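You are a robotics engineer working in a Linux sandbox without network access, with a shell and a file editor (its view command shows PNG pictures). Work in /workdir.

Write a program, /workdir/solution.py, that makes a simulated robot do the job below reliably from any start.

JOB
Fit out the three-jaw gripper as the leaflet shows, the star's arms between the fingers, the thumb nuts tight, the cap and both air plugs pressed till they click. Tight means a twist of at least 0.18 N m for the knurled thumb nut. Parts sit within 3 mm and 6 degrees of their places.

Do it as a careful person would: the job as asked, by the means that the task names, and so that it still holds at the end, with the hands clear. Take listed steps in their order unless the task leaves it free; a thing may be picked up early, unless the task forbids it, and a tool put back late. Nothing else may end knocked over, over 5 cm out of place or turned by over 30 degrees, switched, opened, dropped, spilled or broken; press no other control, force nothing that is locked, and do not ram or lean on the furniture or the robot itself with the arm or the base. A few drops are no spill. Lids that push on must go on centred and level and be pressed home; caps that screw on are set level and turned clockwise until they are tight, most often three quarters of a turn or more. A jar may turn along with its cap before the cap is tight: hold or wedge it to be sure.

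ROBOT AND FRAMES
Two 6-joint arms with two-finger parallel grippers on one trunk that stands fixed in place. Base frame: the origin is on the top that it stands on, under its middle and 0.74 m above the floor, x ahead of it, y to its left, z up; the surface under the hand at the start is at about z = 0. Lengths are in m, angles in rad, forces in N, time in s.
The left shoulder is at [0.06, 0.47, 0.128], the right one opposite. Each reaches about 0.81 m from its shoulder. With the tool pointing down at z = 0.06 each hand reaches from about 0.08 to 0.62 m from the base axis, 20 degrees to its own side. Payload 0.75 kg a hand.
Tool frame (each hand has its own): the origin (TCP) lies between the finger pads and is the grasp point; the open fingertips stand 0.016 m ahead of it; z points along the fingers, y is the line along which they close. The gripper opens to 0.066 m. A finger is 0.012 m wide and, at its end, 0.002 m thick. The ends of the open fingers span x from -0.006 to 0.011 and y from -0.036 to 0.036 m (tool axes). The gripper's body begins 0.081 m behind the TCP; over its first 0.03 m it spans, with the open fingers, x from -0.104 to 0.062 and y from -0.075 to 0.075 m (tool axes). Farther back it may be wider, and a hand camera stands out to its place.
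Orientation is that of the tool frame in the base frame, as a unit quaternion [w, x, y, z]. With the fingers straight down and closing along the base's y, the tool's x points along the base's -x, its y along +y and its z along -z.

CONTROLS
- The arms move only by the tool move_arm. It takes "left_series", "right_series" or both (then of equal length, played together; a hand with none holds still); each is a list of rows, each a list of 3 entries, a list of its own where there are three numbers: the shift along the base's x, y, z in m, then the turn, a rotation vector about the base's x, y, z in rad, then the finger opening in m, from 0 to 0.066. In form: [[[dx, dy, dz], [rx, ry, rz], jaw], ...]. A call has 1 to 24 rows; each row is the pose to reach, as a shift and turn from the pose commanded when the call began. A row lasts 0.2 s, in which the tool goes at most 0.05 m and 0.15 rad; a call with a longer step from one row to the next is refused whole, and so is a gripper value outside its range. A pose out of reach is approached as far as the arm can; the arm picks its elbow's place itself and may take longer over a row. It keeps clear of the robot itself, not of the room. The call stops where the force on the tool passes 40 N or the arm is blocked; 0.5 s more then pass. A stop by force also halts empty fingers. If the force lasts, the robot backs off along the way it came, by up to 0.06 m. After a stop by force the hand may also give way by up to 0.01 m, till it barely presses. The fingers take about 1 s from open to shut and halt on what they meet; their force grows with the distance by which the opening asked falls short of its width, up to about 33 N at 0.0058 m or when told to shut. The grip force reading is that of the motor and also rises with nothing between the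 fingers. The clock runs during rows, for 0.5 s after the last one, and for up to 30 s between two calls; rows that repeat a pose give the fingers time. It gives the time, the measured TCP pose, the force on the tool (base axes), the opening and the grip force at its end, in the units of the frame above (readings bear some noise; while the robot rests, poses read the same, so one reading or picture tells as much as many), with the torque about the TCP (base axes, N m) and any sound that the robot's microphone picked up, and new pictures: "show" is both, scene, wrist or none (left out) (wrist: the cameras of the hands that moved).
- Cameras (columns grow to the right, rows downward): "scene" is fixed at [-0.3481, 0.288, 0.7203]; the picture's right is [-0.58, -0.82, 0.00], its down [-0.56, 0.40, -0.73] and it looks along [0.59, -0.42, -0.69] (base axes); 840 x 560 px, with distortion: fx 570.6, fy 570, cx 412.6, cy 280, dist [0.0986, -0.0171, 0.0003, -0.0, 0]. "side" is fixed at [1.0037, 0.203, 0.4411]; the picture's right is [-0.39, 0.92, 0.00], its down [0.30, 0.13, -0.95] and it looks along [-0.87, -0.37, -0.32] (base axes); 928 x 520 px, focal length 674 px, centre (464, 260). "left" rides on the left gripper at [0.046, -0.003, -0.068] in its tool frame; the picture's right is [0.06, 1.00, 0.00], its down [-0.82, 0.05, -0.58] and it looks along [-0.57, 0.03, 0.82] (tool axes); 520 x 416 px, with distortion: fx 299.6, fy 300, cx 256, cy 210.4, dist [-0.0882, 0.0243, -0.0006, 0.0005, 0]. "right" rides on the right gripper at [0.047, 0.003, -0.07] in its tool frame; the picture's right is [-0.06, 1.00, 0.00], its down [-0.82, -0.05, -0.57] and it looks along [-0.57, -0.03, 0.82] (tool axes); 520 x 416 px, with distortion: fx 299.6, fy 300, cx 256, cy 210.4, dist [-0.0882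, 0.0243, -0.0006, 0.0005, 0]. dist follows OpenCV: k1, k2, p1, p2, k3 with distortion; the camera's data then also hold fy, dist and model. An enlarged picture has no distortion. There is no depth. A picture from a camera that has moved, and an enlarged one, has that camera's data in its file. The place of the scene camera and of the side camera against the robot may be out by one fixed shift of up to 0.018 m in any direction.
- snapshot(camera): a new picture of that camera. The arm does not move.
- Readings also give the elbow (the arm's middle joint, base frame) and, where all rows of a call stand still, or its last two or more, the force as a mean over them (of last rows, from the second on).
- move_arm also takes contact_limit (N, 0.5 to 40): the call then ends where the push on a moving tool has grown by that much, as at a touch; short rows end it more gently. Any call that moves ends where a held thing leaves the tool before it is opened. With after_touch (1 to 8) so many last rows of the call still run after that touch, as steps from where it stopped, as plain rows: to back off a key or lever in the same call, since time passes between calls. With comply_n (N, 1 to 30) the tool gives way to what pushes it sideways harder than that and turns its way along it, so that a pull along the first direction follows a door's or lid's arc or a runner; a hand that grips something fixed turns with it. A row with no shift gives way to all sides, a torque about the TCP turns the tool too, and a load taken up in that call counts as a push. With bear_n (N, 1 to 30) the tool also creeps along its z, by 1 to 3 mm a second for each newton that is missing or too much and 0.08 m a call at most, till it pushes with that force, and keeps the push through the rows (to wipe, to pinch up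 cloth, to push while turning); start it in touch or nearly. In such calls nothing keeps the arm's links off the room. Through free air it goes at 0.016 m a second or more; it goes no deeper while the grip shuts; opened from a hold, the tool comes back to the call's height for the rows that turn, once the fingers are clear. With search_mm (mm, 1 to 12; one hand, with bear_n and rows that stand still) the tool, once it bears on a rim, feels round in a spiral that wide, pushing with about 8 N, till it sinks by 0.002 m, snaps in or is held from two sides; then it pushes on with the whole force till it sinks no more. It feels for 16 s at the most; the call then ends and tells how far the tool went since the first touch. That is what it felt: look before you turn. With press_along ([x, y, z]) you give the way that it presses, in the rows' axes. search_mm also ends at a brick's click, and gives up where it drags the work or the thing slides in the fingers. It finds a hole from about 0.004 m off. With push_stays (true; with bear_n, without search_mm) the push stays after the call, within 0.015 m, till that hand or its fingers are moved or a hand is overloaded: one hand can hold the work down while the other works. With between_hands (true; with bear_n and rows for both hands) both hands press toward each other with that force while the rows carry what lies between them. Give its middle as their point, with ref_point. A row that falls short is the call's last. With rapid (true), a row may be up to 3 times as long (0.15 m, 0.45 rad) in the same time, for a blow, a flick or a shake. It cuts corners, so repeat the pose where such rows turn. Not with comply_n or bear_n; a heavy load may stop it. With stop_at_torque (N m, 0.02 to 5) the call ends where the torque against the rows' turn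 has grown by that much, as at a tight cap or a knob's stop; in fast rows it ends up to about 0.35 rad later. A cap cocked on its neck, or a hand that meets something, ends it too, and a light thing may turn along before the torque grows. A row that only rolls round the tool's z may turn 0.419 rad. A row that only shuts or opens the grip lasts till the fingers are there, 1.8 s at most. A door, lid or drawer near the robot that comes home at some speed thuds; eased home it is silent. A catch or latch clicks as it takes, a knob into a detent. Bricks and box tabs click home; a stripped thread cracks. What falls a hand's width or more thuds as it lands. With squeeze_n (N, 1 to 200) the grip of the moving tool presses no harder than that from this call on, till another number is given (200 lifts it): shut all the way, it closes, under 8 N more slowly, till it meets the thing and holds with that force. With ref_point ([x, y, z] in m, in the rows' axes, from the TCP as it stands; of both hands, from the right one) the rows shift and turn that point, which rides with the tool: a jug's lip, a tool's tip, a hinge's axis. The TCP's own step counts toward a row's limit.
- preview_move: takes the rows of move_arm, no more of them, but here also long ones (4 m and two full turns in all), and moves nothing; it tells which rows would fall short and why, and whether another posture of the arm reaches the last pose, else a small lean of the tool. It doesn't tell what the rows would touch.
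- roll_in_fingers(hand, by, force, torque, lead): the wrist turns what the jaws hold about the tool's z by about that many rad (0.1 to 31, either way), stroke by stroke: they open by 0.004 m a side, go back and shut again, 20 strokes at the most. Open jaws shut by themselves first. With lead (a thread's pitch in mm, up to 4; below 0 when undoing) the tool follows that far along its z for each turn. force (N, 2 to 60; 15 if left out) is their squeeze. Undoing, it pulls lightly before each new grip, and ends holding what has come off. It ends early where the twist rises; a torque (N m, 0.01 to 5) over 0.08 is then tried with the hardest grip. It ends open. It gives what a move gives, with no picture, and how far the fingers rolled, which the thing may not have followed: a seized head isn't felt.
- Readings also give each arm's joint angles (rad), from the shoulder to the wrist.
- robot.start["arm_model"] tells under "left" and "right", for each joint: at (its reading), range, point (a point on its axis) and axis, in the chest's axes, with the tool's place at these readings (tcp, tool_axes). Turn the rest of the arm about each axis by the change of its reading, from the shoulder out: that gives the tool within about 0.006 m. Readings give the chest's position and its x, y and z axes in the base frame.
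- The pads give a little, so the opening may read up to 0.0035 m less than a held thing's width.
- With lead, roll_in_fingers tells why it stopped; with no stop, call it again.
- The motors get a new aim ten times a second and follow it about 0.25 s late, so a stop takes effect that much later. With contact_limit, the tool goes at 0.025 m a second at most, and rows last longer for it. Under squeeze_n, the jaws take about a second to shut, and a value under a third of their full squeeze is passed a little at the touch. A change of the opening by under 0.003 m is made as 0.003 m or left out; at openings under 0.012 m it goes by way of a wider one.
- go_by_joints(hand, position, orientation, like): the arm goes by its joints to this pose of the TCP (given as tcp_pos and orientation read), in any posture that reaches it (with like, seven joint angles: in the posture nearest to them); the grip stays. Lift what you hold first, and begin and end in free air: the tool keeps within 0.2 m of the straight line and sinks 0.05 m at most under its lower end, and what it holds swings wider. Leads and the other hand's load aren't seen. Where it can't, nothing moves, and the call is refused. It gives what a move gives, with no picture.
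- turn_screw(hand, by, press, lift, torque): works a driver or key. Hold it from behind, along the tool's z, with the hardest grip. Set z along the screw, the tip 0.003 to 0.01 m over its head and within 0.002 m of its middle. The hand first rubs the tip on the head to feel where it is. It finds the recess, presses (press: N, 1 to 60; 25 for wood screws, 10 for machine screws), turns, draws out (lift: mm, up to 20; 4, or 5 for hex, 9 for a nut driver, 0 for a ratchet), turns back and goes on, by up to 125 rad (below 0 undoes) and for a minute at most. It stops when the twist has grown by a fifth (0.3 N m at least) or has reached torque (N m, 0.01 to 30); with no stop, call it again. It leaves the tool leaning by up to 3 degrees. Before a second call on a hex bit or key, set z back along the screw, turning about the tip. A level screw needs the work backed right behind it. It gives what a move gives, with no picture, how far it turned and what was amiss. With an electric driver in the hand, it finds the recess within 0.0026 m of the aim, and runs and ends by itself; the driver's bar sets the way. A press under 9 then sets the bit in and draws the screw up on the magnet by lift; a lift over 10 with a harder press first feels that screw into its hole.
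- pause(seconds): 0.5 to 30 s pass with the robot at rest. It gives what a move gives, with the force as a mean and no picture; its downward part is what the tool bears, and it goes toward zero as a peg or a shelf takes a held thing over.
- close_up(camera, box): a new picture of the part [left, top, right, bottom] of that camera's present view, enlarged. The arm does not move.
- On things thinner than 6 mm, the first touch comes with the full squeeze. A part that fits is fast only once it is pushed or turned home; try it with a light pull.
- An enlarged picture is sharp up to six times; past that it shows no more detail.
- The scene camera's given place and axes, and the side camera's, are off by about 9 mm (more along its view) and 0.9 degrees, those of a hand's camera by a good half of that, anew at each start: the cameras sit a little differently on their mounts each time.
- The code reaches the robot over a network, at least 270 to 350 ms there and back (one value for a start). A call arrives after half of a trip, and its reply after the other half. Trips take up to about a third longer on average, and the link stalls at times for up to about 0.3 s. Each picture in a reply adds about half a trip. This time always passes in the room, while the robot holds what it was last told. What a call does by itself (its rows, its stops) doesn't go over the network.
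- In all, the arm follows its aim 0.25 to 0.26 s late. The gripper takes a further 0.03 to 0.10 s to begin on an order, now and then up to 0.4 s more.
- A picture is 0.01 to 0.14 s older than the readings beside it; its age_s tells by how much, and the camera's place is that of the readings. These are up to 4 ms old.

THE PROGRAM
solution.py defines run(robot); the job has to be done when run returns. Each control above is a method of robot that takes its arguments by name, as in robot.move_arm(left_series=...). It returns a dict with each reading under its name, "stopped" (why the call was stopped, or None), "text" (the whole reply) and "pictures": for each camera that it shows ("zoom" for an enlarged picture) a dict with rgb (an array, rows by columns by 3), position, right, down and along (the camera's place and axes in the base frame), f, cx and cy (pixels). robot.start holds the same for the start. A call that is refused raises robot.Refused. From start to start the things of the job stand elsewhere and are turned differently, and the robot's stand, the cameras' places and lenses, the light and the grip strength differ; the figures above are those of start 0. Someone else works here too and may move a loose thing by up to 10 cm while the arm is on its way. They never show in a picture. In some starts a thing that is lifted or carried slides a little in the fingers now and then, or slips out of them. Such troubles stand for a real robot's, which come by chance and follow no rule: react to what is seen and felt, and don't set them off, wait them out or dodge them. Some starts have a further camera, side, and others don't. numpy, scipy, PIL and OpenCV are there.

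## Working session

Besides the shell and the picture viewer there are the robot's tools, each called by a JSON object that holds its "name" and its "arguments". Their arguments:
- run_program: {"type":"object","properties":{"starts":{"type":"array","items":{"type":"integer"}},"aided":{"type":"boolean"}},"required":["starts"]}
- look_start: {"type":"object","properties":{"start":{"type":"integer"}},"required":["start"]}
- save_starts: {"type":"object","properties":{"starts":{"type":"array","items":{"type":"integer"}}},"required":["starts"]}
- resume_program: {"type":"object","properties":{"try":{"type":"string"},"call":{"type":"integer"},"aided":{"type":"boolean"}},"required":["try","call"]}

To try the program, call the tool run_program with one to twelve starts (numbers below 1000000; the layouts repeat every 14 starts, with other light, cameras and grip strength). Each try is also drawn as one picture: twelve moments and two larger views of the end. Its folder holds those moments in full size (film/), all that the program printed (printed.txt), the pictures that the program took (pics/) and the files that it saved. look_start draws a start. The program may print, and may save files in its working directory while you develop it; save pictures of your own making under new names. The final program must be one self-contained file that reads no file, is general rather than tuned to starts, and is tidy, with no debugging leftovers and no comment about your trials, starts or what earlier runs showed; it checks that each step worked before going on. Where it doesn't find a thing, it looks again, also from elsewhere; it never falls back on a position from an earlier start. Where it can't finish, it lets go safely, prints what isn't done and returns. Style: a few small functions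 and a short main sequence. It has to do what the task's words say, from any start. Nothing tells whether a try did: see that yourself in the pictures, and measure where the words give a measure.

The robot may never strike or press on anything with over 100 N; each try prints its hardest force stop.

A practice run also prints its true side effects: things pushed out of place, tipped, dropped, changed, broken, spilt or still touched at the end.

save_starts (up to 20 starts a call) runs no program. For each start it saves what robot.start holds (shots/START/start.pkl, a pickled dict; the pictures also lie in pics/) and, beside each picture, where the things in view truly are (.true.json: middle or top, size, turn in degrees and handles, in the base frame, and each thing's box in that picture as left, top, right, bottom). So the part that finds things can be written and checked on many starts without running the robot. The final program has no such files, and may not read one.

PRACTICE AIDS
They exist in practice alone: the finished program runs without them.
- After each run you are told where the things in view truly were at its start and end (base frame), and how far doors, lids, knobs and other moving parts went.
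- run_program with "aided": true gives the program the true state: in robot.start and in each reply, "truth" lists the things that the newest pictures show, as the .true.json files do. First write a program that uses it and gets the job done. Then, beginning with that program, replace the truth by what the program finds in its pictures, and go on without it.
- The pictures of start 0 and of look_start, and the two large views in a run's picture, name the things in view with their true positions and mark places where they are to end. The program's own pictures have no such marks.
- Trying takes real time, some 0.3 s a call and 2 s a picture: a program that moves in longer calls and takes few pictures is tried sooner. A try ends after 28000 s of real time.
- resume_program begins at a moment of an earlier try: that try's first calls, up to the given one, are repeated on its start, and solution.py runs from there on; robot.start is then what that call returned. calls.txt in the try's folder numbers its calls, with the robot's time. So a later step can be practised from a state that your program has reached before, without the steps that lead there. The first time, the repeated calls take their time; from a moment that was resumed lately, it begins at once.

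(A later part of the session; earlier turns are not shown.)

```bash
cd /workdir; wc -l dev/src/* dev/hooks.py; cat dev/build.sh; cat dev/ed.py; cat dev/src/00_geometry* dev/src/10_models*
```

```text
  151 dev/src/00_geometry.py
   28 dev/src/10_models.py
   64 dev/src/15_parts.py
  157 dev/src/20_vision.py
  245 dev/src/30_arm.py
   75 dev/src/40_calib.py
  115 dev/src/50_bench.py
   80 dev/src/60_plan.py
  184 dev/src/70_work.py
   76 dev/src/80_screw.py
   35 dev/src/90_main.py
   69 dev/hooks.py
 1279 total
#!/bin/bash
# build.sh [experiment.py] ; build.sh final
cd /workdir
if [ "$1" = final ]; then cat dev/src/*.py > solution.py; else cat dev/src/*.py dev/hooks.py $1 > solution.py; fi
python3 -c "import ast;ast.parse(open('solution.py').read())"
import glob
def sub(a,b,f=None):
    fs=[g for g in ([f] if f else sorted(glob.glob('/workdir/dev/src/*.py'))) if a in open(g).read()]
    assert len(fs)==1 and open(fs[0]).read().count(a)==1,(fs,a)
    s=open(fs[0]).read(); open(fs[0],'w').write(s.replace(a,b))
def put(name,text,ind=''):
    """replace function/method `name` (def at indent ind) by text ('' deletes)"""
    import re
    pat=re.compile(r'^'+ind+r'def '+name+r'\(.*?(?=^'+(r'\S' if not ind else r' {0,4}\S')+r'|\Z)',re.S|re.M)
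    fs=[g for g in sorted(glob.glob('/workdir/dev/src/*.py')) if pat.search(open(g).read())]
    assert len(fs)==1,(name,fs)
    s=open(fs[0]).read(); m=pat.search(s); old=m.group(0); tail=old[len(old.rstrip('\n')):]
    open(fs[0],'w').write(s[:m.start()]+(text.strip('\n')+tail if text else '')+s[m.end():])
"""Fits out the three-jaw gripper (here called the chuck, to tell it from the robot's hands).

Lengths are in mm. The world frame is the chuck's: its origin is on the table under the post, and
x points at the air ports. Things are found by fitting models of their edges to the hand cameras'
pictures, and each arm learns the error of its readings by looking at the chuck.
"""
import re
from functools import lru_cache

import cv2
import numpy as np
from numpy.linalg import inv, norm
from scipy.optimize import least_squares
from scipy.spatial import ConvexHull
from scipy.spatial.transform import Rotation


class Failed(Exception):
    """A step did not work."""


# ---------------------------------------------------------------- poses and shapes

def pose(at=(0, 0, 0), turn=(0, 0, 0)):
    """The 4 x 4 pose with this place and rotation vector."""
    T = np.eye(4)
    T[:3, :3], T[:3, 3] = cv2.Rodrigues(np.array(turn, float))[0], at
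    return T


def placed(at=(0, 0, 0), yaw=0, pitch=0):
    """The pose at a place, turned about z and then about its own y, in degrees."""
    return pose(at, (0, 0, np.radians(yaw))) @ pose(turn=(0, np.radians(pitch), 0))


def framed(at, axes):
    """The pose at a place in m with these three axes."""
    u, _, v = np.linalg.svd(np.transpose(axes))
    T = pose(np.multiply(at, 1000))
    T[:3, :3] = u @ v
    return T


def apply(T, points):
    return np.asarray(points, float) @ T[:3, :3].T + T[:3, 3]


def rotvec(T):
    return Rotation.from_matrix(T[:3, :3]).as_rotvec()


def twist(T, origin):
    """The shift and the rotation vector that lead from one pose to another."""
    return np.r_[T[:3, 3] - origin[:3, 3], rotvec(T @ inv(origin))]


def angle(T, origin):
    return np.degrees(norm(twist(T, origin)[3:]))


def raised(T, height):
    return pose((0, 0, height)) @ T


def heading(vector):
    return np.degrees(np.arctan2(vector[1], vector[0]))


def lean(T):
    """How many degrees the z axis of a pose is off the vertical."""
    return np.degrees(np.arccos(np.clip(T[2, 2], -1, 1)))


def line(a, b, n):
    """n samples of a straight edge, each a point and a direction."""
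    a, step = np.array(a, float), np.subtract(b, a)
    return np.c_[a + np.outer((np.arange(n) + .5) / n, step), np.tile(step / norm(step), (n, 1))]


def circle(x, y, z, r, n):
    a = np.arange(n) * 2 * np.pi / n
    return np.c_[x + r * np.cos(a), y + r * np.sin(a), z + 0 * a, -np.sin(a), np.cos(a), 0 * a]


class Solid:
    """A convex body with sampled edges. Without corners it is edges only and hides nothing."""

    def __init__(self, corners=(), edges=(), barrel=None):
        self.corners, self.edges, self.barrel = np.reshape(corners, (-1, 3)), list(edges), barrel
        self.planes = np.array([[0, 0, 0, 1e3]])
        if len(corners):
            self.planes = np.unique(ConvexHull(corners).equations.round(6), axis=0)

    def outside(self, points):
        """How far each point lies outside each face."""
        return points @ self.planes[:, :3].T + self.planes[:, 3]

    def hides(self, points, eye):
        a, b = self.outside(points) + .08, self.outside(eye) + .08
        t = a / (a - b + 1e-12)
        return np.where(b <= a, t, 0).max(1) < np.minimum(np.where(b > a, t, 1).min(1), 1)


def box(x0, x1, y, z0, z1, yaw=0, n=(24, 14, 6)):
    c = apply(placed(yaw=yaw), [(a, b, z) for a in (x0, x1) for b in (-y, y) for z in (z0, z1)])
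    return Solid(c, [line(c[i], c[i + k], m) for k, m in zip((4, 2, 1), n)
                     for i in range(8) if not i & k])


def rod(r, z0, z1, out=0, yaw=0, n=48):
    x, y, _ = apply(placed(yaw=yaw), (out, 0, 0))
    corners = np.concatenate([circle(x, y, z, r, 20)[:, :3] for z in (z0, z1)])
    return Solid(corners, [circle(x, y, z, r, n) for z in (z0, z1)], (x, y, r, z0, z1, n // 3))


def ring(r, z, out=0, yaw=0, n=48):
    x, y, _ = apply(placed(yaw=yaw), (out, 0, 0))
    return Solid(edges=[circle(x, y, z, r, n)])


def hidden(model, points, eye):
    return np.any([solid.hides(points, eye) for solid in model], axis=0)


def edges(model, eye):
    """The samples of all edges of a model, with the outlines of its round parts from the eye."""
    found = []
    for solid in model:
        found += solid.edges
        if solid.barrel:
            x, y, r, z0, z1, n = solid.barrel
            away = eye[:2] - (x, y)
            for side in (1, -1):
                a = np.radians(heading(away)) + side * np.arccos(r / max(norm(away), r))
                at = x + r * np.cos(a), y + r * np.sin(a)
                found.append(line((*at, z0), (*at, z1), n))
    return np.concatenate(found)


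def cloud(model):
    return edges(model, np.array([0, 0, 1e3]))[:, :3]


def seen_edges(model, T, covers=()):
    """The edges that a camera sees of a model at T, behind (model, pose) pairs that may cover it."""
    found = edges(model, inv(T)[:3, 3])
    for cover, at in [(model, T), *covers]:
        found = found[~hidden(cover, apply(inv(at) @ T, found[:, :3]), inv(at)[:3, 3])]
    return found


# ---------------------------------------------------------------- the things of the job

JAWS, PORTS = (60, 180, 300), (-14.74, 14.74)
STUD, PORT = 69, 78.6
CHUCK = [box(-85, 85, 85, 0, 10, n=(20, 20, 1)), box(50, 89, 34, 44.6, 74.8),
         rod(61.5, 37.6, 81.4, n=120), ring(60.5, 82.4, n=120),
         rod(5, 82.4, 113.8, n=24), rod(3.5, 113.8, 122, n=24)]
for jaw in JAWS:
    CHUCK += [box(26.7, 82.6, 12.35, 68.3, 90, jaw, (36, 20, 6)),
              rod(3, 90, 112, STUD, jaw, 18), rod(2.9, 90, 100.7, 50, jaw, 12),
              ring(3.6, 82.7, 50, jaw + 46, 12), ring(3.6, 82.7, 50, jaw + 74, 12)]
for port in PORTS:
    CHUCK += [ring(8.55, 74.8, PORT, port, 32), ring(3.95, 74.8, PORT, port, 24)]


@lru_cache
def fingers(gap):
    """The hand's two fingers in its tool frame, with the edges that its camera sees."""
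    both = []
    for side in (1, -1):
        c = np.array([(x, side * (gap / 2 - .1 + y), 16 - back) for back in (0, 25, 70)
                      for x in (8.5 + .173 * back, -1.5 - .356 * back)
                      for y in (.1 * back, 1.6 + .504 * back)])
        both.append(Solid(c, [line(c[0], c[2], 20), line(c[0], c[1], 6),
                              line(c[2], c[6], 30), line(c[1], c[5], 30)]))
    return both
```

```bash
cd /workdir; cat dev/src/15_parts* dev/src/20_vision*
```

```text
HAND = [box(-34, 34, 75, -111, -81), box(30, 60, 13, -95, -64), box(-104, 34, 26, -200, -84)]
PAD = np.array([3.5, 0, 11])        # the point of the tool that is brought to a part's pinch
TRUNK = [rod(48, 0, 50, -15), box(-50, 15, 32, 50, 105),
         Solid(np.r_[circle(-20, 0, 100, 20, 12), circle(-125, 0, 480, 20, 12)][:, :3],
               [line(p[:3], p[:3] + (-105, 0, 380), 50) for p in circle(-20, 0, 100, 20, 12)])]


def down(at, yaw, pitch=0):
    """The pose of a tool that points down, with its camera looking along the heading yaw."""
    return placed(at, yaw, 180 + pitch)


class Part:
    """A kind of part. Its frame has its origin under the hole or stem that it is fitted by.

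    turns: how many turns about its z leave it alike
    pinches: the places where fingertips can take it, each with the tool's heading and the width
    rests: the ways in which it can lie on the table, as (roll, pitch) in degrees, upright first
    entry: the height of its origin as it first meets the chuck
    push: the force within which it has to click, if it does
    """

    def __init__(self, name, colour, model, turns, pinches, rests, entry, push=None):
        self.name, self.colour, self.model = name, colour, model
        self.rests, self.entry, self.push = rests, entry, push
        self.twins = [placed(yaw=yaw) for yaw in range(0, 360, 360 // turns)]
        self.grips = [(down(at, yaw, pitch) @ pose(-PAD), width)
                      for at, yaw, width in pinches for pitch in range(-180, 180, 10)]
        self.points = cloud(model)
        self.middle = self.points.mean(0)
        self.size = 2 * norm(self.points - self.middle, axis=1).max()

    def lying(self, rest, yaw):
        """Its pose as it rests on the table with its middle over the origin."""
        T = placed(yaw=yaw) @ pose(turn=np.radians([*rest, 0])) @ pose(-self.middle)
        return raised(T, -apply(T, self.points)[:, 2].min())


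SPRING = Part("spring", "green", [rod(9.4, .5, 17.5), ring(7.5, 17.3)],
              24, [((0, 0, 9.5), 0, 19)], [(0, 0), (0, 90), (0, 40)], 123)
STAR = Part("star", "yellow",
            [rod(14, 0, 12), ring(6, 12)] + [box(10, 47.4, 6.2, .5, 11.5, jaw + 60) for jaw in JAWS],
            3, [((26, 0, 8), yaw, 13) for yaw in (0, 180)], [(0, 0)], 123)
CAP = Part("cap", "red", [rod(9, 0, 12.1), ring(7, 14.1), ring(3.8, 0, n=24)],
           24, [((0, 0, 8), 0, 18)], [(0, 0), (0, 90), (0, 180)], 123, 28)
FINGER = Part("finger", "black",
              [box(-38.8, 11.9, 10.95, 0, 11.9), box(-37.4, -27.4, 10.9, 11.9, 29.8),
               box(-38.9, -37.4, 9, 13.8, 28.8, n=(1, 14, 6)),
               ring(3.6, 11.9, 0, n=24), ring(3.6, 11.9, -19, n=24)],
              1, [((-12, 0, 8), yaw, 22) for yaw in (0, 180)],
              [(0, 0), (0, -90), (90, 0), (-90, 0), (0, 155)], 113)
NUT = Part("nut", "other",
           [rod(7.4, 0, 19.2, n=24), rod(13.1, 19.2, 29.1, n=24), ring(12, 30), ring(3.27, 30, n=24)],
           24, [((0, 0, 24), 0, 26)], [(0, 0), (0, 90), (0, 74), (0, 180)], 113)
PLUG = Part("plug", "cyan", [rod(4, 0, 16, n=24), rod(8, 16, 19), rod(6.9, 19, 31, n=24), rod(8, 31, 34)],
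            24, [((0, 0, 26), 0, 15)], [(0, 0), (0, 90), (0, 180)], 74.8, 34)

THREAD = 6      # how far a nut is screwed down, at 1 mm a turn
STEPS = [(SPRING, pose((0, 0, 82.4))), (STAR, pose((0, 0, 100.4))), (CAP, pose((0, 0, 112.4))),
         *[(FINGER, placed(yaw=jaw) @ pose((STUD, 0, 90))) for jaw in JAWS],
         *[(NUT, placed(yaw=jaw) @ pose((STUD, 0, 102 + THREAD))) for jaw in JAWS],
         *[(PLUG, placed(yaw=port) @ pose((PORT, 0, 58.8))) for port in PORTS]]


# ---------------------------------------------------------------- pictures

COLOURS = {"table": ((20, .1, .42), (75, .38, 9)), "blue": ((208, .3, .15), (245, 2, 9)),
           "green": ((75, .28, .1), (165, 2, 9)), "yellow": ((25, .29, .5), (80, 2, 9)),
           "red": ((-30, .38, .2), (18, 2, 9)), "cyan": ((165, .25, .3), (208, 2, 9)),
           "black": ((-30, 0, 0), (330, .5, .42))}      # least and most hue, saturation and value


def grown(mask, pixels):
    return cv2.dilate(mask.astype(np.uint8), np.ones((2 * pixels + 1,) * 2)) > 0


def blobs(mask):
    """The connected pieces of a mask that are more than specks, the largest first."""
    _, labels, stats, _ = cv2.connectedComponentsWithStats(mask.astype(np.uint8))
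    return [labels == k for k in np.argsort(-stats[:, -1]) if k and stats[k, -1] > 11]


class Picture:
    """A picture with its camera's data and colour gradients."""

    def __init__(self, data):
        self.rgb, self.size = data["rgb"], np.array(data["rgb"].shape[1::-1])
        self.focal = np.array([data["f"], data.get("fy", data["f"])])
        self.centre = np.array([data["cx"], data["cy"]])
        self.dist = np.array(data.get("dist", np.zeros(5)), float)
        self.read = framed(data["position"], [data["right"], data["down"], data["along"]])
        soft = cv2.GaussianBlur(16 * np.sqrt(self.rgb.astype(np.float32) + 6), (0, 0), .9)
        self.slopes = [cv2.Sobel(soft, -1, dx, 1 - dx, scale=1 / 8) for dx in (1, 0)]
        self.noise = np.median(norm(self.slopes[0], axis=2))

    def project(self, points):
        q = points[..., :2] / np.maximum(points[..., 2:], 1)
        k1, k2, p1, p2, _ = self.dist
        r = (q * q).sum(-1, keepdims=True)
        q = q * (1 + r * (k1 + r * k2) + 2 * (q @ [p2, p1])[..., None]) + r * [p2, p1]
        return q * self.focal + self.centre

    def ground(self, camera, height):
        """For each pixel, the point of the world that it shows at a height, and its area there."""
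        q = (np.stack(np.meshgrid(*map(np.arange, self.size)), -1) - self.centre) / self.focal
        q = cv2.undistortPoints(q.reshape(-1, 1, 2), np.eye(3), self.dist).reshape(q.shape)
        rays = np.dstack([q, np.ones(q.shape[:2])]) @ camera[:3, :3].T
        depth = (camera[2, 3] - height) / np.maximum(-rays[..., 2], .01)
        return camera[:3, 3] + depth[..., None] * rays, depth ** 2 / self.focal.prod()

    def outline(self, bodies, view):
        """The mask of the pixels that (model, pose) pairs cover, with the world seen as view."""
        mask = np.zeros(self.size[::-1], np.uint8)
        for model, T in bodies:
            for solid in model:
                points = apply(view @ T, cloud([solid]))
                points = points[points[:, 2] > .4 * norm(points, axis=1)]
                if len(points):
                    cv2.fillConvexPoly(mask, cv2.convexHull(self.project(points).astype(np.int32)), 1)
        return grown(mask, 3)

    def colours(self, table):
        """The mask of each of COLOURS, and of all that is neither table nor blue, given the table's colour."""
        rgb = cv2.GaussianBlur(np.float32(self.rgb / table * (.8, .76, .64)), (0, 0), .7)
        hsv = cv2.cvtColor(rgb, cv2.COLOR_RGB2HSV)
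        hsv[..., 0] = (hsv[..., 0] + 30) % 360 - 30
        masks = {name: ((hsv >= low) & (hsv < high)).all(-1) for name, (low, high) in COLOURS.items()}
        return {**masks, "other": ~grown(masks["table"] | masks["blue"], 1)}

    def shows(self, pixels):
        return ((pixels > 3) & (pixels < self.size - 4)).all(-1)

    def trace(self, T, samples):
        """The pixels of edge samples, and the edges' normals there."""
        at = self.project(apply(T, samples[:, :3]))
        along = self.project(apply(T, samples[:, :3] + .1 * samples[:, 3:])) - at
        return at, along[:, ::-1] * [1, -1] / (norm(along, axis=1, keepdims=True) + 1e-9)

    def contrast(self, gx, gy, nx, ny):
        """The gradient along a normal, and from 0 to 1 how clearly it is an edge across it."""
        across = norm(gx * nx + gy * ny, axis=-1)
        clear = np.maximum(across - 1.5 * norm(gx * ny - gy * nx, axis=-1) - self.noise, 0)
        return across, clear / (clear + 3 * self.noise + 2)

    def peaks(self, at, normal, reach):
        """The offsets and strengths of the picture's edges along each normal."""
        t = np.arange(-reach - 1, reach + 2.)
        grid = (at[:, None] + t[:, None] * normal[:, None]).astype(np.float32)
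        g, strength = self.contrast(*(cv2.remap(s, grid, None, cv2.INTER_LINEAR) for s in self.slopes),
                                    *normal.T[:, :, None, None])
        a, b, c = g[:, :-2], g[:, 1:-1], g[:, 2:]
        offset = t[1:-1] + np.clip((c - a) / np.maximum(2 * (2 * b - a - c), 1e-6), -1, 1)
        return offset, strength[:, 1:-1] * ((b > a) & (b >= c))


def fit(picture, model, guess, doubt, reach, covers=(), axes=None):
    """Moves a model from a guessed pose onto the picture's edges, from up to reach mm away.

    Poses are in the camera's frame. doubt is the guess's, in mm and degrees, along the given axes
    or the model's own. Gives the pose and, from 0 to 1, how well its edges are matched in the
    direction where that is worst.
    """
    axes = np.kron(np.eye(2), (inv(guess) @ (guess if axes is None else axes))[:3, :3])
    T, prior = guess, axes / np.r_[doubt[:3], np.radians(doubt[3:])] ** 2 @ axes.T
    for spread in np.geomspace(max(reach * picture.focal[0] / norm(T[:3, 3]) / 2, 1.5), .7, 6):
        samples = seen_edges(model, T, covers)
        samples = samples[picture.shows(picture.trace(T, samples)[0])]
        if len(samples) < 12:
            return guess, 0.
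        at, normal = picture.trace(T, samples)
        offset, strength = picture.peaks(at, normal, int(2.5 * spread + 2))

        def shift(moved):
            return ((picture.project(apply(moved, samples[:, :3])) - at) * normal).sum(1)

        for _ in range(4):
            now = shift(T)
            J = np.stack([(shift(T @ pose(d[:3], d[3:])) - now) / 1e-4 for d in np.eye(6) * 1e-4], 1)
            miss = offset - now[:, None]
            pull = strength * np.exp(-.5 * (miss / spread) ** 2)
            weight = 1 / (pull.sum(1) + .25) / (4 * spread ** 2)
            strayed = inv(guess) @ T
            d = np.linalg.solve(J.T * (weight * pull.sum(1)) @ J + prior,
                                J.T @ (weight * (pull * miss).sum(1))
                                - prior @ np.r_[strayed[:3, 3], rotvec(strayed)])
            T = T @ pose(d[:3], d[3:])
    matched = (strength * (abs(miss) < 1.2)).max(1)
    return T, np.linalg.eigvals(inv(normal.T @ normal + np.eye(2)) @ (normal.T * matched) @ normal).real.min()


def search(picture, model, guesses, shifts, blur, keep=4):
    """The best of the guessed poses, each moved by its best shift (camera's axes), by edge match."""
    width = max(blur * picture.focal[0] / norm(guesses[0][:3, 3]), 1.5)
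    disc = cv2.getStructuringElement(cv2.MORPH_ELLIPSE, (2 * int(width) + 1,) * 2)
    maps = np.array([cv2.GaussianBlur(cv2.dilate(picture.contrast(*picture.slopes, *n)[1], disc),
                                      (0, 0), width / 2)
                     for n in circle(0, 0, 0, 1, 16)[:8, :2].tolist()])
    maps -= .5 * maps.mean(0)
    found = []
    for T in guesses:
        samples = seen_edges(model, T)
        samples = samples[::len(samples) // 200 + 1]
        way = np.rint(heading(picture.trace(T, samples)[1].T) / 22.5).astype(int) % 8
        at = picture.project(apply(T, samples[:, :3]) + shifts[:, None])
        shown = picture.shows(at)
        at = np.rint(at * shown[..., None]).astype(int)
        match = (maps[way, at[..., 1], at[..., 0]] * shown).mean(1)
        found.append((match.max(), pose(shifts[match.argmax()]) @ T))
    return [T for _, T in sorted(found, key=lambda one: -one[0])[:keep]]


def grid(T, span, step):
    """Shifts that cover a square in the xy plane of a pose."""
    side = np.arange(-span, span + 1e-6, step)
    return np.array([(x, y, 0) for x in side for y in side]) @ T[:3, :3].T


def best(fits):
    return max(fits, key=lambda one: one[1])
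```

```bash
cd /workdir; cat dev/src/30_arm* dev/src/40_calib*
```

```text
# ---------------------------------------------------------------- arms

JOINTS = [0, 1, 3, 4, 5, 6]
OPEN, TRAVEL, BERTH = 66, 190, 150      # widest opening, height for travel, berth given to the trunk
TOUCH = 12                              # an upward force that friction alone does not explain


class Arm:
    """One arm, with what it has learnt about the errors of its readings."""

    def __init__(self, robot, side):
        self.robot, self.side, self.reply = robot, side, robot.start
        model, chest = robot.start["arm_model"][side], np.array(robot.start["chest position"])
        self.pivots = (np.array(model["point"])[JOINTS] + chest) * 1000
        self.axes, self.rest, self.limits = (np.array(model[k])[JOINTS] for k in ("axis", "at", "range"))
        self.rest_tool = framed(model["tcp"] + chest, model["tool_axes"])
        self.wide = Picture(robot.start["pictures"][side])
        self.eye = self.read_eye = inv(self.read) @ self.wide.read      # the camera in the tool frame
        self.base = self.mean_base = np.eye(4)                          # the base in the world frame
        self.aim, self.jaw = self.read, OPEN                            # what was last commanded
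        self.offsets, self.clicks = np.zeros(6), 0
        self.table = None                                               # the table's colour to its camera
        self.held = None                                                # (part, pose in the tool frame)

    def reading(self, name):
        return np.array(self.reply[f"{self.side}_{name}"])

    @property
    def read(self):
        """The tool's pose in the base frame, as read."""
        turn = Rotation.from_quat(np.roll(self.reading("orientation"), -1)).as_rotvec()
        return pose(self.reading("tcp_pos") * 1000, turn)

    @property
    def joints(self):
        """The joint readings, made finer by the reading of the tool's pose."""
        joints = self.reading("joint angles")[JOINTS]
        T, J = self.forward(joints)
        return joints + np.linalg.solve(J, twist(self.read, T))

    @property
    def wrist(self):
        """How far the last joint has rolled the tool about its z."""
        return -self.joints[5] * np.sign(self.axes[5, 2])

    @property
    def gap(self):
        return self.reading("finger_gap") * 1000

    @property
    def push(self):
        return self.reading("contact_force")[2]

    @property
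    def tool(self):
        """The tool's true pose in the world."""
        return self.base @ self.error(self.joints, self.offsets) @ self.read

    @property
    def camera(self):
        return self.tool @ self.eye

    @property
    def shoulder(self):
        return apply(self.base, self.pivots[1])

    def forward(self, joints):
        """The tool's pose in the base frame at these joint angles, and its Jacobian."""
        T, pivots, axes = np.eye(4), [], []
        for pivot, axis, turn in zip(self.pivots, self.axes, joints - self.rest):
            pivots.append(apply(T, pivot))
            axes.append(T[:3, :3] @ axis)
            T = T @ pose(pivot, axis * turn)
            T[:3, 3] -= T[:3, :3] @ pivot
        T = T @ self.rest_tool
        return T, np.c_[np.cross(axes, T[:3, 3] - pivots), axes].T

    def error(self, joints, offsets):
        return self.forward(joints + offsets)[0] @ inv(self.forward(joints)[0])

    def solve(self, goal):
        """The joint readings that bring the tool to a pose in the world, or None if none do well."""
        goal, joints = inv(self.base) @ goal, self.rest.copy()
        joints[5] += np.radians(heading((inv(goal) @ self.rest_tool)[:, 0])) * np.sign(self.axes[5, 2])
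        for _ in range(25):
            T, J = self.forward(joints)
            step = np.linalg.solve(J, twist(goal, T))
            joints += step / max(1, abs(step).max() / .3)
            if abs(step).max() < 1e-3:
                joints = (joints - self.offsets + np.pi) % (2 * np.pi) - np.pi
                room = np.minimum(joints - self.limits[:, 0], self.limits[:, 1] - joints)
                return joints if (room > (.1, .1, .3, 1.8, .03, .15)).all() else None
        return None

    def call(self, control, **arguments):
        try:
            reply = getattr(self.robot, control)(**arguments)
        except self.robot.Refused as refusal:
            raise Failed(f"the {self.side} arm refused: {refusal}") from None
        if control == "move_arm":
            self.reply = reply
            self.clicks += bool(re.search("heard:.*(snap|click)", reply["text"]))
        elif control != "preview_move":
            self.reply = {**self.reply, **reply}
        return reply

    def series(self, aims):
        """The argument that takes the tool through these poses of the base frame, a row each."""
        steps = [twist(T, self.aim) for T in aims]
        return {f"{self.side}_series": [[(step[:3] / 1000).tolist(), step[3:].tolist(), self.jaw / 1000]
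                                        for step in steps]}

    def follow(self, aims, rows=24, **options):
        """Commands poses of the base frame, so many to a call. Tells why it stopped, if it did."""
        for first in range(0, len(aims), rows):
            some = aims[first:first + rows]
            stopped = self.call("move_arm", **self.series(some), **options)["stopped"]
            self.aim = self.read if stopped else some[-1]
            if stopped:
                return stopped
        return None

    def path(self, goals, step, lead=0, fade=False):
        """The poses to command for straight lines through goals in the world.

        The joints lag behind their commands. That lag is kept up, unless it is to fade on the way;
        lead is added to it.
        """
        joints, read = self.joints, self.read
        lag = np.linalg.solve(self.forward(joints)[1], twist(self.aim, read))
        rest = inv(self.error(joints, lag) @ read) @ self.aim
        way = [(joints, read[:3, 3])]
        for goal in goals:
            (joints, at), end = way[-1], self.solve(goal)
            if end is None:
                raise Failed(f"the {self.side} arm cannot reach {goal[:3, 3].round()}")
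            shift = self.forward(end)[0][:3, 3] - at
            n = int(max(norm(shift) / step, abs(end - joints).sum() / .12)) + 1
            way += [(joints + t * (end - joints), at + t * shift) for t in np.arange(1, n + 1) / n]
        aims = []
        for k, (joints, at) in enumerate(way[1:], 2):
            T = self.forward(joints + lag * (1 - fade * k / len(way)) + lead)[0]
            aims.append(pose(at - self.forward(joints)[0][:3, 3]) @ T @ rest)
        return aims

    def move(self, *goals, step=35, lead=0, fade=False):
        stopped = self.follow(self.path(goals, step, lead, fade))
        if stopped:
            raise Failed(f"the {self.side} arm {stopped}")

    def route(self, goal):
        """The stops on a way to a pose from above, over the chuck and well round the trunk."""
        def clear(T):
            away = T[:2, 3] - self.base[:2, 3]
            return pose((*away * max(BERTH / norm(away) - 1, 0), 0)) @ T

        height = max(TRAVEL, self.tool[2, 3], goal[2, 3])
        first, last = (raised(T, height - T[2, 3]) for T in (self.tool, goal))
        ends = [self.solve(clear(T)) for T in (first, last)]
        halfway = self.base @ self.forward(np.mean([self.joints if end is None else end for end in ends], 0))[0]
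        halfway[:3, 3] = (clear(first) + clear(last))[:3, 3] / 2
        stops = [first, clear(first), clear(halfway), clear(last), last]
        if norm(first[:2, 3] - last[:2, 3]) < 30 and angle(first, last) < 30:
            stops = [first, last]
        return [T for T in map(self.within_reach, stops) if T is not None] + [goal]

    def within_reach(self, T):
        """A pose, drawn toward the shoulder if the arm needs that, or None."""
        inward = placed(yaw=self.outward(T[:3, 3]))[:3, 0]
        tries = (pose(-inward * back) @ T for back in range(0, 160, 20))
        return next((T for T in tries if self.solve(T) is not None), None)

    def travel(self, goal):
        self.move(*self.route(goal), fade=True)

    def clear_rows(self, aims):
        """Through how many of these commands the robot would go without falling short."""
        short = aims and re.search(r"short: rows? (\d+)", self.call("preview_move", **self.series(aims))["text"])
        return int(short[1]) - 1 if short else len(aims)

    def allows(self, goal):
        """Whether the robot, which keeps clear of itself, would go to a pose."""
        aims = self.path(self.route(goal), 100, fade=True)
        aims = aims[::-(len(aims) // 12 + 1)][::-1]
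        return self.clear_rows(aims) == len(aims)

    def settle(self, goal, within, tries=6):
        """Corrects the tool's pose until it is this near to a goal, or it bears on something."""
        for _ in range(tries):
            tool = self.tool
            miss = twist(goal, tool)
            near = norm(miss[:2]) < within and -1.5 * within < miss[2] < 3 and norm(miss[3:]) < .02
            if near or self.push > TOUCH:
                return
            shift = .7 * miss[:3] * (1, 1, not 0 < miss[2] < 3)
            self.move(pose(tool[:3, 3] + shift, .7 * miss[3:]) @ pose(-tool[:3, 3]) @ tool, step=4)

    def ease(self):
        """Takes the push off whatever the hand bears on."""
        for _ in range(4):
            if self.push > 6:
                self.follow([pose(self.reading("contact_force") / (5, 5, 1.7)) @ self.aim])

    def rise(self, height):
        """Lifts straight up. The joints that stick as they turn back are given a start."""
        self.move(raised(self.tool, height), step=6, lead=(0, -.025, -.011, 0, .003, 0))

    def roll(self, turn, step, **options):
        """Turns the tool about its z by the wrist alone. Tells why it stopped, if it did."""
        n = int(abs(turn) / step) + 1
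        aims = [self.aim @ pose(turn=(0, 0, turn * k / n)) for k in range(1, n + 1)]
        return self.follow(aims, min(int(3 / step), 24), **options)

    def grip(self, opening):
        self.jaw = opening
        self.follow([self.aim])

    def look(self, at=None, span=None):
        """A picture from the hand: the whole view, or enlarged to span mm round a point in the world."""
        if at is None:
            return Picture(self.call("snapshot", camera=self.side)["pictures"][self.side])
        at = apply(inv(self.camera), at)
        half = np.clip(span * self.wide.focal[0] / at[2] / self.wide.size[1], .17, 1) * self.wide.size / 2
        middle = np.clip(self.wide.project(at), half, self.wide.size - half)
        window = np.r_[middle - half, middle + half].astype(int).tolist()
        return Picture(self.call("close_up", camera=self.side, box=window)["pictures"]["zoom"])

    def covers(self, others=()):
        """The fingers and other (model, pose) pairs that may hide things, in the camera's frame."""
        view = inv(self.camera)
        return [(fingers(round(self.gap - 1)), inv(self.eye))] + [(model, view @ T) for model, T in others]

    def outward(self, at):
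        """The heading from the shoulder to a point."""
        return heading(np.subtract(at[:2], self.shoulder[:2]))

    def around(self, swing, out, height, pitch=0):
        """A pose of the tool, swing degrees from straight ahead toward the other arm."""
        yaw = -swing * np.sign(self.pivots[1, 1])
        return self.base @ placed((*self.pivots[1, :2], 0), yaw) @ down((out, 0, height), 0, pitch)

    def park(self):
        self.travel(self.around(25, 230, 230))


# ---------------------------------------------------------------- calibration

def find_fingertips(arm):
    """Sets the camera's place on the tool by where it sees the open fingers."""
    picture, model = arm.look(apply(arm.tool, (3, 0, 16)), 100), fingers(arm.gap)
    guesses = [inv(arm.read_eye) @ pose((0, 0, z)) for z in range(-9, 10, 3)]
    T, match = best(fit(picture, model, T, (6, 6, 6, .15, .15, .15), 2)
                    for T in search(picture, model, guesses, grid(guesses[0], 14, 1), .8))
    if match > .55:
        arm.eye = inv(T)
    return match > .55


def find_chuck(arm, span, yaws):
    """The chuck's pose in the camera's frame from a rough idea of it, or None."""
    picture, guess = arm.look(), inv(arm.camera)
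    found = search(picture, CHUCK, [guess @ placed(yaw=yaw) for yaw in yaws], grid(guess, span, 4), 2.5)
    T, _ = best(fit(picture, CHUCK, T, (30, 30, 15, 5, 5, 5), 10, arm.covers()) for T in found)
    T, match = best(fit(picture, CHUCK, T @ placed(yaw=yaw), (30, 30, 15, 5, 5, 5), 3, arm.covers())
                    for yaw in (0, 120, 240))
    return (T, picture) if match > .4 else None


def adjust(arm, sightings, eye):
    """Fits the base's place, the joints' offsets and the camera's mount to sightings of the chuck."""
    def unpack(x):
        base = pose(x[:3], (0, 0, x[3]))
        return base, np.r_[0, x[4:9]], pose(np.add(x[9:12], (0, 0, 16)), x[12:]) @ pose((0, 0, -16)) @ eye

    def misses(x):
        base, offsets, mount = unpack(x)
        found = [[x[2] / 1.5], x[4:9] / (.015, .015, .06, .06, .03), x[9:12] / .4, x[12:] / .008]
        for joints, read, chuck in sightings:
            T = base @ arm.error(joints, offsets) @ read @ mount @ chuck
            found += [(apply(T, (0, 0, 90)) - (0, 0, 90)) / .25, rotvec(T) / .003]
        return np.concatenate(found)

    joints, read, chuck = sightings[0]
    rough = inv(read @ eye @ chuck)
    start = np.r_[rough[:2, 3], 0, np.radians(heading(rough[:, 0])), np.zeros(11)]
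    solution = least_squares(misses, start, x_scale="jac", loss="soft_l1", f_scale=2).x
    arm.base, arm.offsets, arm.eye = unpack(solution)
    arm.mean_base = arm.base


def calibrate(arm, other):
    """Finds the chuck and learns the arm's errors from views of it in several postures."""
    for swing in (25, 45, 5):
        arm.travel(arm.around(swing, 230, 200, 15))
        if find_fingertips(arm):
            break
    else:
        raise Failed(f"the {arm.side} camera does not show the fingertips")
    eye, sightings = arm.eye, []
    for swing, out in ((85, 310), (70, 340), (75, 400), (55, 370)):
        arm.base = arm.mean_base = pose((-150, 0, 0)) if other is None else other.base
        arm.travel(arm.around(swing, out, 280, 10))
        seen = find_chuck(arm, *((120, range(-180, 180, 6)) if other is None else (60, (-6, 0, 6))))
        if seen:
            break
    else:
        raise Failed("the chuck was not found")
    for view in ((0, 40, 200, 0), (70, 45, 170, 0), (-50, 50, 190, 0), (0, 130, 210, -25), None):
        if seen:
            sightings.append((arm.joints, seen[1].read @ inv(arm.read_eye), seen[0]))
            adjust(arm, sightings, eye)
        if view:
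            turn, back, height, pitch = view
            yaw = arm.outward((0, 0)) + turn * np.sign(arm.pivots[1, 1])
            arm.travel(placed((20, 0, 0), yaw) @ down((-back + 30, 0, height), 0, pitch))
            seen = find_chuck(arm, 16, (-3, 0, 3))
    if len(sightings) < 4:
        raise Failed(f"the {arm.side} arm could not be calibrated")
```

```bash
cd /workdir; cat dev/src/50_bench* dev/src/60_plan*
```

```text
# ---------------------------------------------------------------- finding the parts

NEAR, FAR = np.array([-225, -560]), np.array([345, 560])    # the table in front of the leaflet
CELLS = np.moveaxis(np.mgrid[NEAR[0]:FAR[0]:4, NEAR[1]:FAR[1]:4, 6:7][..., 0], 0, -1).astype(float)
VIEWS = [[(80, 230), (50, 230), (65, 140)], [(65, 360), (100, 300), (30, 360), (110, 150), (10, 170)]]


class Thing:
    """A part that lies somewhere."""

    def __init__(self, part, T):
        self.part, self.pose = part, T
        self.middle, self.body = apply(T, part.middle), (part.model, T)


class Bench:
    """What is known of the table, and which arm works over it."""

    def __init__(self, arms):
        self.arms, self.arm = arms, arms[-1]
        left, right = (arm.shoulder for arm in arms)
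        middle = np.mean([arm.pivots[1] for arm in arms], 0)
        self.base = placed((left + right) / 2, heading(left - right) - 90) @ pose(-middle)
        self.loose, self.fitted, self.bumps = [], [], []
        self.ground = np.full(CELLS.shape[:2], np.nan)      # how high each cell seems to be covered

    def use(self, arm):
        if arm is not self.arm:
            self.arm.park()
        self.arm, arm.base = arm, arm.mean_base
        return arm

    def fixtures(self):
        return [(CHUCK, np.eye(4)), (TRUNK, self.base)] + [thing.body for thing in self.fitted]

    def loose_ones(self, part):
        return [thing for thing in self.loose if thing.part is part]

    def missing(self, part):
        known = [thing.part for thing in self.loose + self.fitted]
        return [kind for kind, _ in STEPS].count(part) > known.count(part)

def stands_out(picture, table, part, T):
    """From 0 to 1, how much more of a part's colour lies within its outline than round it."""
    colour, body = picture.colours(table)[part.colour], picture.outline([(part.model, T)], np.eye(4))
    border = grown(body, int(4 * picture.focal[0] / norm(T[:3, 3]))) & ~body
    return (colour & body).sum() / (body.sum() + 1) - (colour & border).sum() / (border.sum() + 1)


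def recognise(bench, part, at, floor, expected=None):
    """The part near a point, from a close-up, whichever way it lies on a floor that high, or None."""
    arm = bench.arm
    picture, view, covers = arm.look(at, part.size + 40), inv(arm.camera), arm.covers(bench.fixtures())
    tries = []
    for rests, favour in ((part.rests[:1], 1.1), (part.rests[1:], .9)):
        guesses = [view @ pose((at[0], at[1], floor)) @ part.lying(rest, yaw) for rest in rests
                   for yaw in range(0, 360 // (1 if rest[1] % 180 else len(part.twins)), 10)]
        found = search(picture, part.model, guesses, grid(view, 24, 2), 2, 3) if rests else []
        tries += [(T, .03, favour) for T in found] + [(T, 15, .75) for T in found[:2]]
    if expected is not None:
        tries += [(T, .03, 1.15) for T in search(picture, part.model, [view @ expected], grid(view, 14, 1), 1)]
    fits = [(*fit(picture, part.model, T, (8, 8, 8, tilt, tilt, 8), 5, covers, view), favour)
            for T, tilt, favour in tries]
    T, match, _ = max(fits, key=lambda one: one[1] * one[2])
    if match < .28 or match * stands_out(picture, arm.table, part, T) < .17:
        return None
    T, ray = arm.camera @ T, arm.camera[:3, :3] @ T[:3, 3]
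    return Thing(part, pose(ray / ray[2] * max(-apply(T, part.points)[:, 2].min(), 0)) @ T)


def scan(bench):
    """Takes a wide picture, looks closely at what may be missing parts, and maps the ground."""
    arm = bench.arm
    picture, view = arm.look(), inv(arm.camera)
    spots, areas = picture.ground(arm.camera, 18)
    table = ((spots[..., :2] > NEAR) & (spots[..., :2] < FAR)).all(-1) & (areas < 3)
    free = table & ~picture.outline(bench.fixtures(), view)
    shades = picture.rgb[free]
    arm.table = np.median(shades[shades[:, 1] > np.percentile(shades[:, 1], 90) / 2], 0)
    masks = picture.colours(arm.table)
    rim = grown(np.pad(~np.ones(picture.size[::-1] - 2, bool), 1, constant_values=True), 1)
    for blob in blobs(masks["black"] & ~picture.outline(bench.fixtures(), view)):
        if (blob & rim).any():
            rim = rim | grown(blob, 2)
    free &= ~picture.outline([thing.body for thing in bench.loose], view)
    for part in (STAR, SPRING, CAP, PLUG, FINGER, NUT):
        for blob in blobs(grown(masks[part.colour], 1) & free & ~rim)[:8]:
            while bench.missing(part) and .04 < areas[blob & free].sum() / part.size ** 2 < 3:
                if (grown(blob, 1) & rim).any():
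                    break
                thing = recognise(bench, part, spots[blob & free].mean(0), 6)
                if not thing or any(norm(thing.middle - other.middle) < 12 for other in bench.loose):
                    break
                bench.loose.append(thing)
                free &= ~picture.outline([thing.body], view)
    heights = np.where(masks["table"], 0, np.where(masks["other"], 20, 9)).astype(np.float32)
    heights[~free | rim] = np.nan
    cells = apply(view, CELLS)
    seen = cv2.remap(heights, picture.project(cells).astype(np.float32), None, cv2.INTER_NEAREST,
                     borderValue=np.nan)
    np.copyto(bench.ground, seen, where=np.isfinite(seen) & (cells[..., 2] > 0))


def survey(bench, wanted):
    """Looks over the table, from more and more places, until there is a part of the wanted kind."""
    for views in VIEWS:
        for arm in sorted(bench.arms, key=lambda arm: arm is not bench.arm):
            for swing, out in views:
                if bench.loose_ones(wanted) and (views is not VIEWS[0] or bench.fitted):
                    return
                bench.use(arm).jaw = OPEN
                arm.travel(arm.around(swing, out, 305))
                scan(bench)


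# ---------------------------------------------------------------- planning

def obstacles(bench, skip=None):
    """Points that the hand must not meet, and points that it had better keep away from."""
    covered = bench.ground > 0
    hard = [apply(T, cloud(model)) for model, T in bench.fixtures()]
    soft = [apply(thing.pose, thing.part.points) for thing in bench.loose if thing is not skip]
    ground = np.c_[CELLS[covered][:, :2], bench.ground[covered]]
    return np.concatenate(hard), np.concatenate([ground, *soft, *bench.bumps])


def room(solids, tool, points):
    """How far the solids of a hand stay from these points, up to 30 mm."""
    local = apply(inv(tool), points)
    local = local[(abs(local) < (135, 105, 230)).all(1) & (local[:, 2] < 46)]
    return min(solid.outside(local).max(1).min(initial=30) for solid in solids)


def effort(arm, tool, width, hard, soft):
    """What speaks against holding something that wide at a pose: infinite where it cannot be done."""
    tilt, solids = 180 - lean(tool), fingers(width + 10) + HAND
    corners = apply(tool, np.concatenate([solid.corners for solid in solids]))
    if tilt > 52 or corners[:, 2].min() < .5:
        return np.inf
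    clear = room(solids, tool, hard)
    joints = arm.solve(tool) if clear > 1 else None
    if joints is None or arm.solve(raised(tool, 70)) is None:
        return np.inf
    crowded = min(clear, room(solids, tool, soft))
    leaflet = max(0, (NEAR[0] + 30 - corners[:, 2] / 2 - corners[:, 0]).max())
    reach = norm(apply(tool, (0, 0, -200)) - arm.shoulder)
    return ((tilt / 20) ** 2 + abs(joints[5]) * .7 + (reach / 540) ** 12 + (200 / reach) ** 6
            + 30 / (max(crowded, 0) + 2) + 3 * max(-crowded, 0) + leaflet / 8)


def choices(arm, places, grip, width):
    """The (pose, obstacles, thing) places at which a grip can be held, each after its effort, best first."""
    rated = [(effort(arm, T @ grip, width, *around), T, thing) for T, around, thing in places]
    return sorted((one for one in rated if one[0] < np.inf), key=lambda one: one[0])


def plan(bench, things, targets):
    """The best way to bring one of some like things to one of the targets, or None.

    Gives the arm, the grip, its width, the thing, the pose by which it is taken and the target.
    """
    part, ways = things[0].part, []
    sources = [(thing.pose @ twin, around, thing) for thing in things
               for around in [obstacles(bench, thing)] for twin in part.twins]
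    around = obstacles(bench)
    for arm in bench.arms:
        for grip, width in part.grips:
            takes = choices(arm, sources, grip, width)
            puts = takes and choices(arm, [(T, around, None) for T in targets], grip, width)
            ways.append((arm, grip, width, takes, puts))
    for _ in range(40):
        ways = [way for way in ways if way[3] and way[4]]
        if not ways:
            break
        arm, grip, width, takes, puts = min(ways, key=lambda way: way[3][0][0] + way[4][0][0])
        refused = next((some for some in (puts, takes) if not bench.use(arm).allows(some[0][1] @ grip)), None)
        if refused is None:
            return arm, grip, width, takes[0][2], takes[0][1], puts[0][1]
        del refused[0]
    return None


def free_places(bench, part, rest):
    """Poses in which a part can be put down on bare table, as near to both arms as may be."""
    bare = 4 * cv2.distanceTransform(np.pad(bench.ground == 0, 1).astype(np.uint8), cv2.DIST_L2, 3)[1:-1, 1:-1]
    spots, places = CELLS[bare > part.size / 2 + 18] * (1, 1, 0), []
    for thing in bench.loose:
        spots = spots[norm(spots - thing.middle, axis=1) > (part.size + thing.part.size) / 2 + 25]
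    while len(spots) and len(places) < 4 * 18:
        spot = spots[np.max([norm(spots - arm.shoulder, axis=1) for arm in bench.arms], 0).argmin()]
        places += [pose(spot) @ part.lying(rest, yaw) for yaw in range(0, 360, 20)]
        spots = spots[norm(spots - spot, axis=1) > 80]
    return places
```

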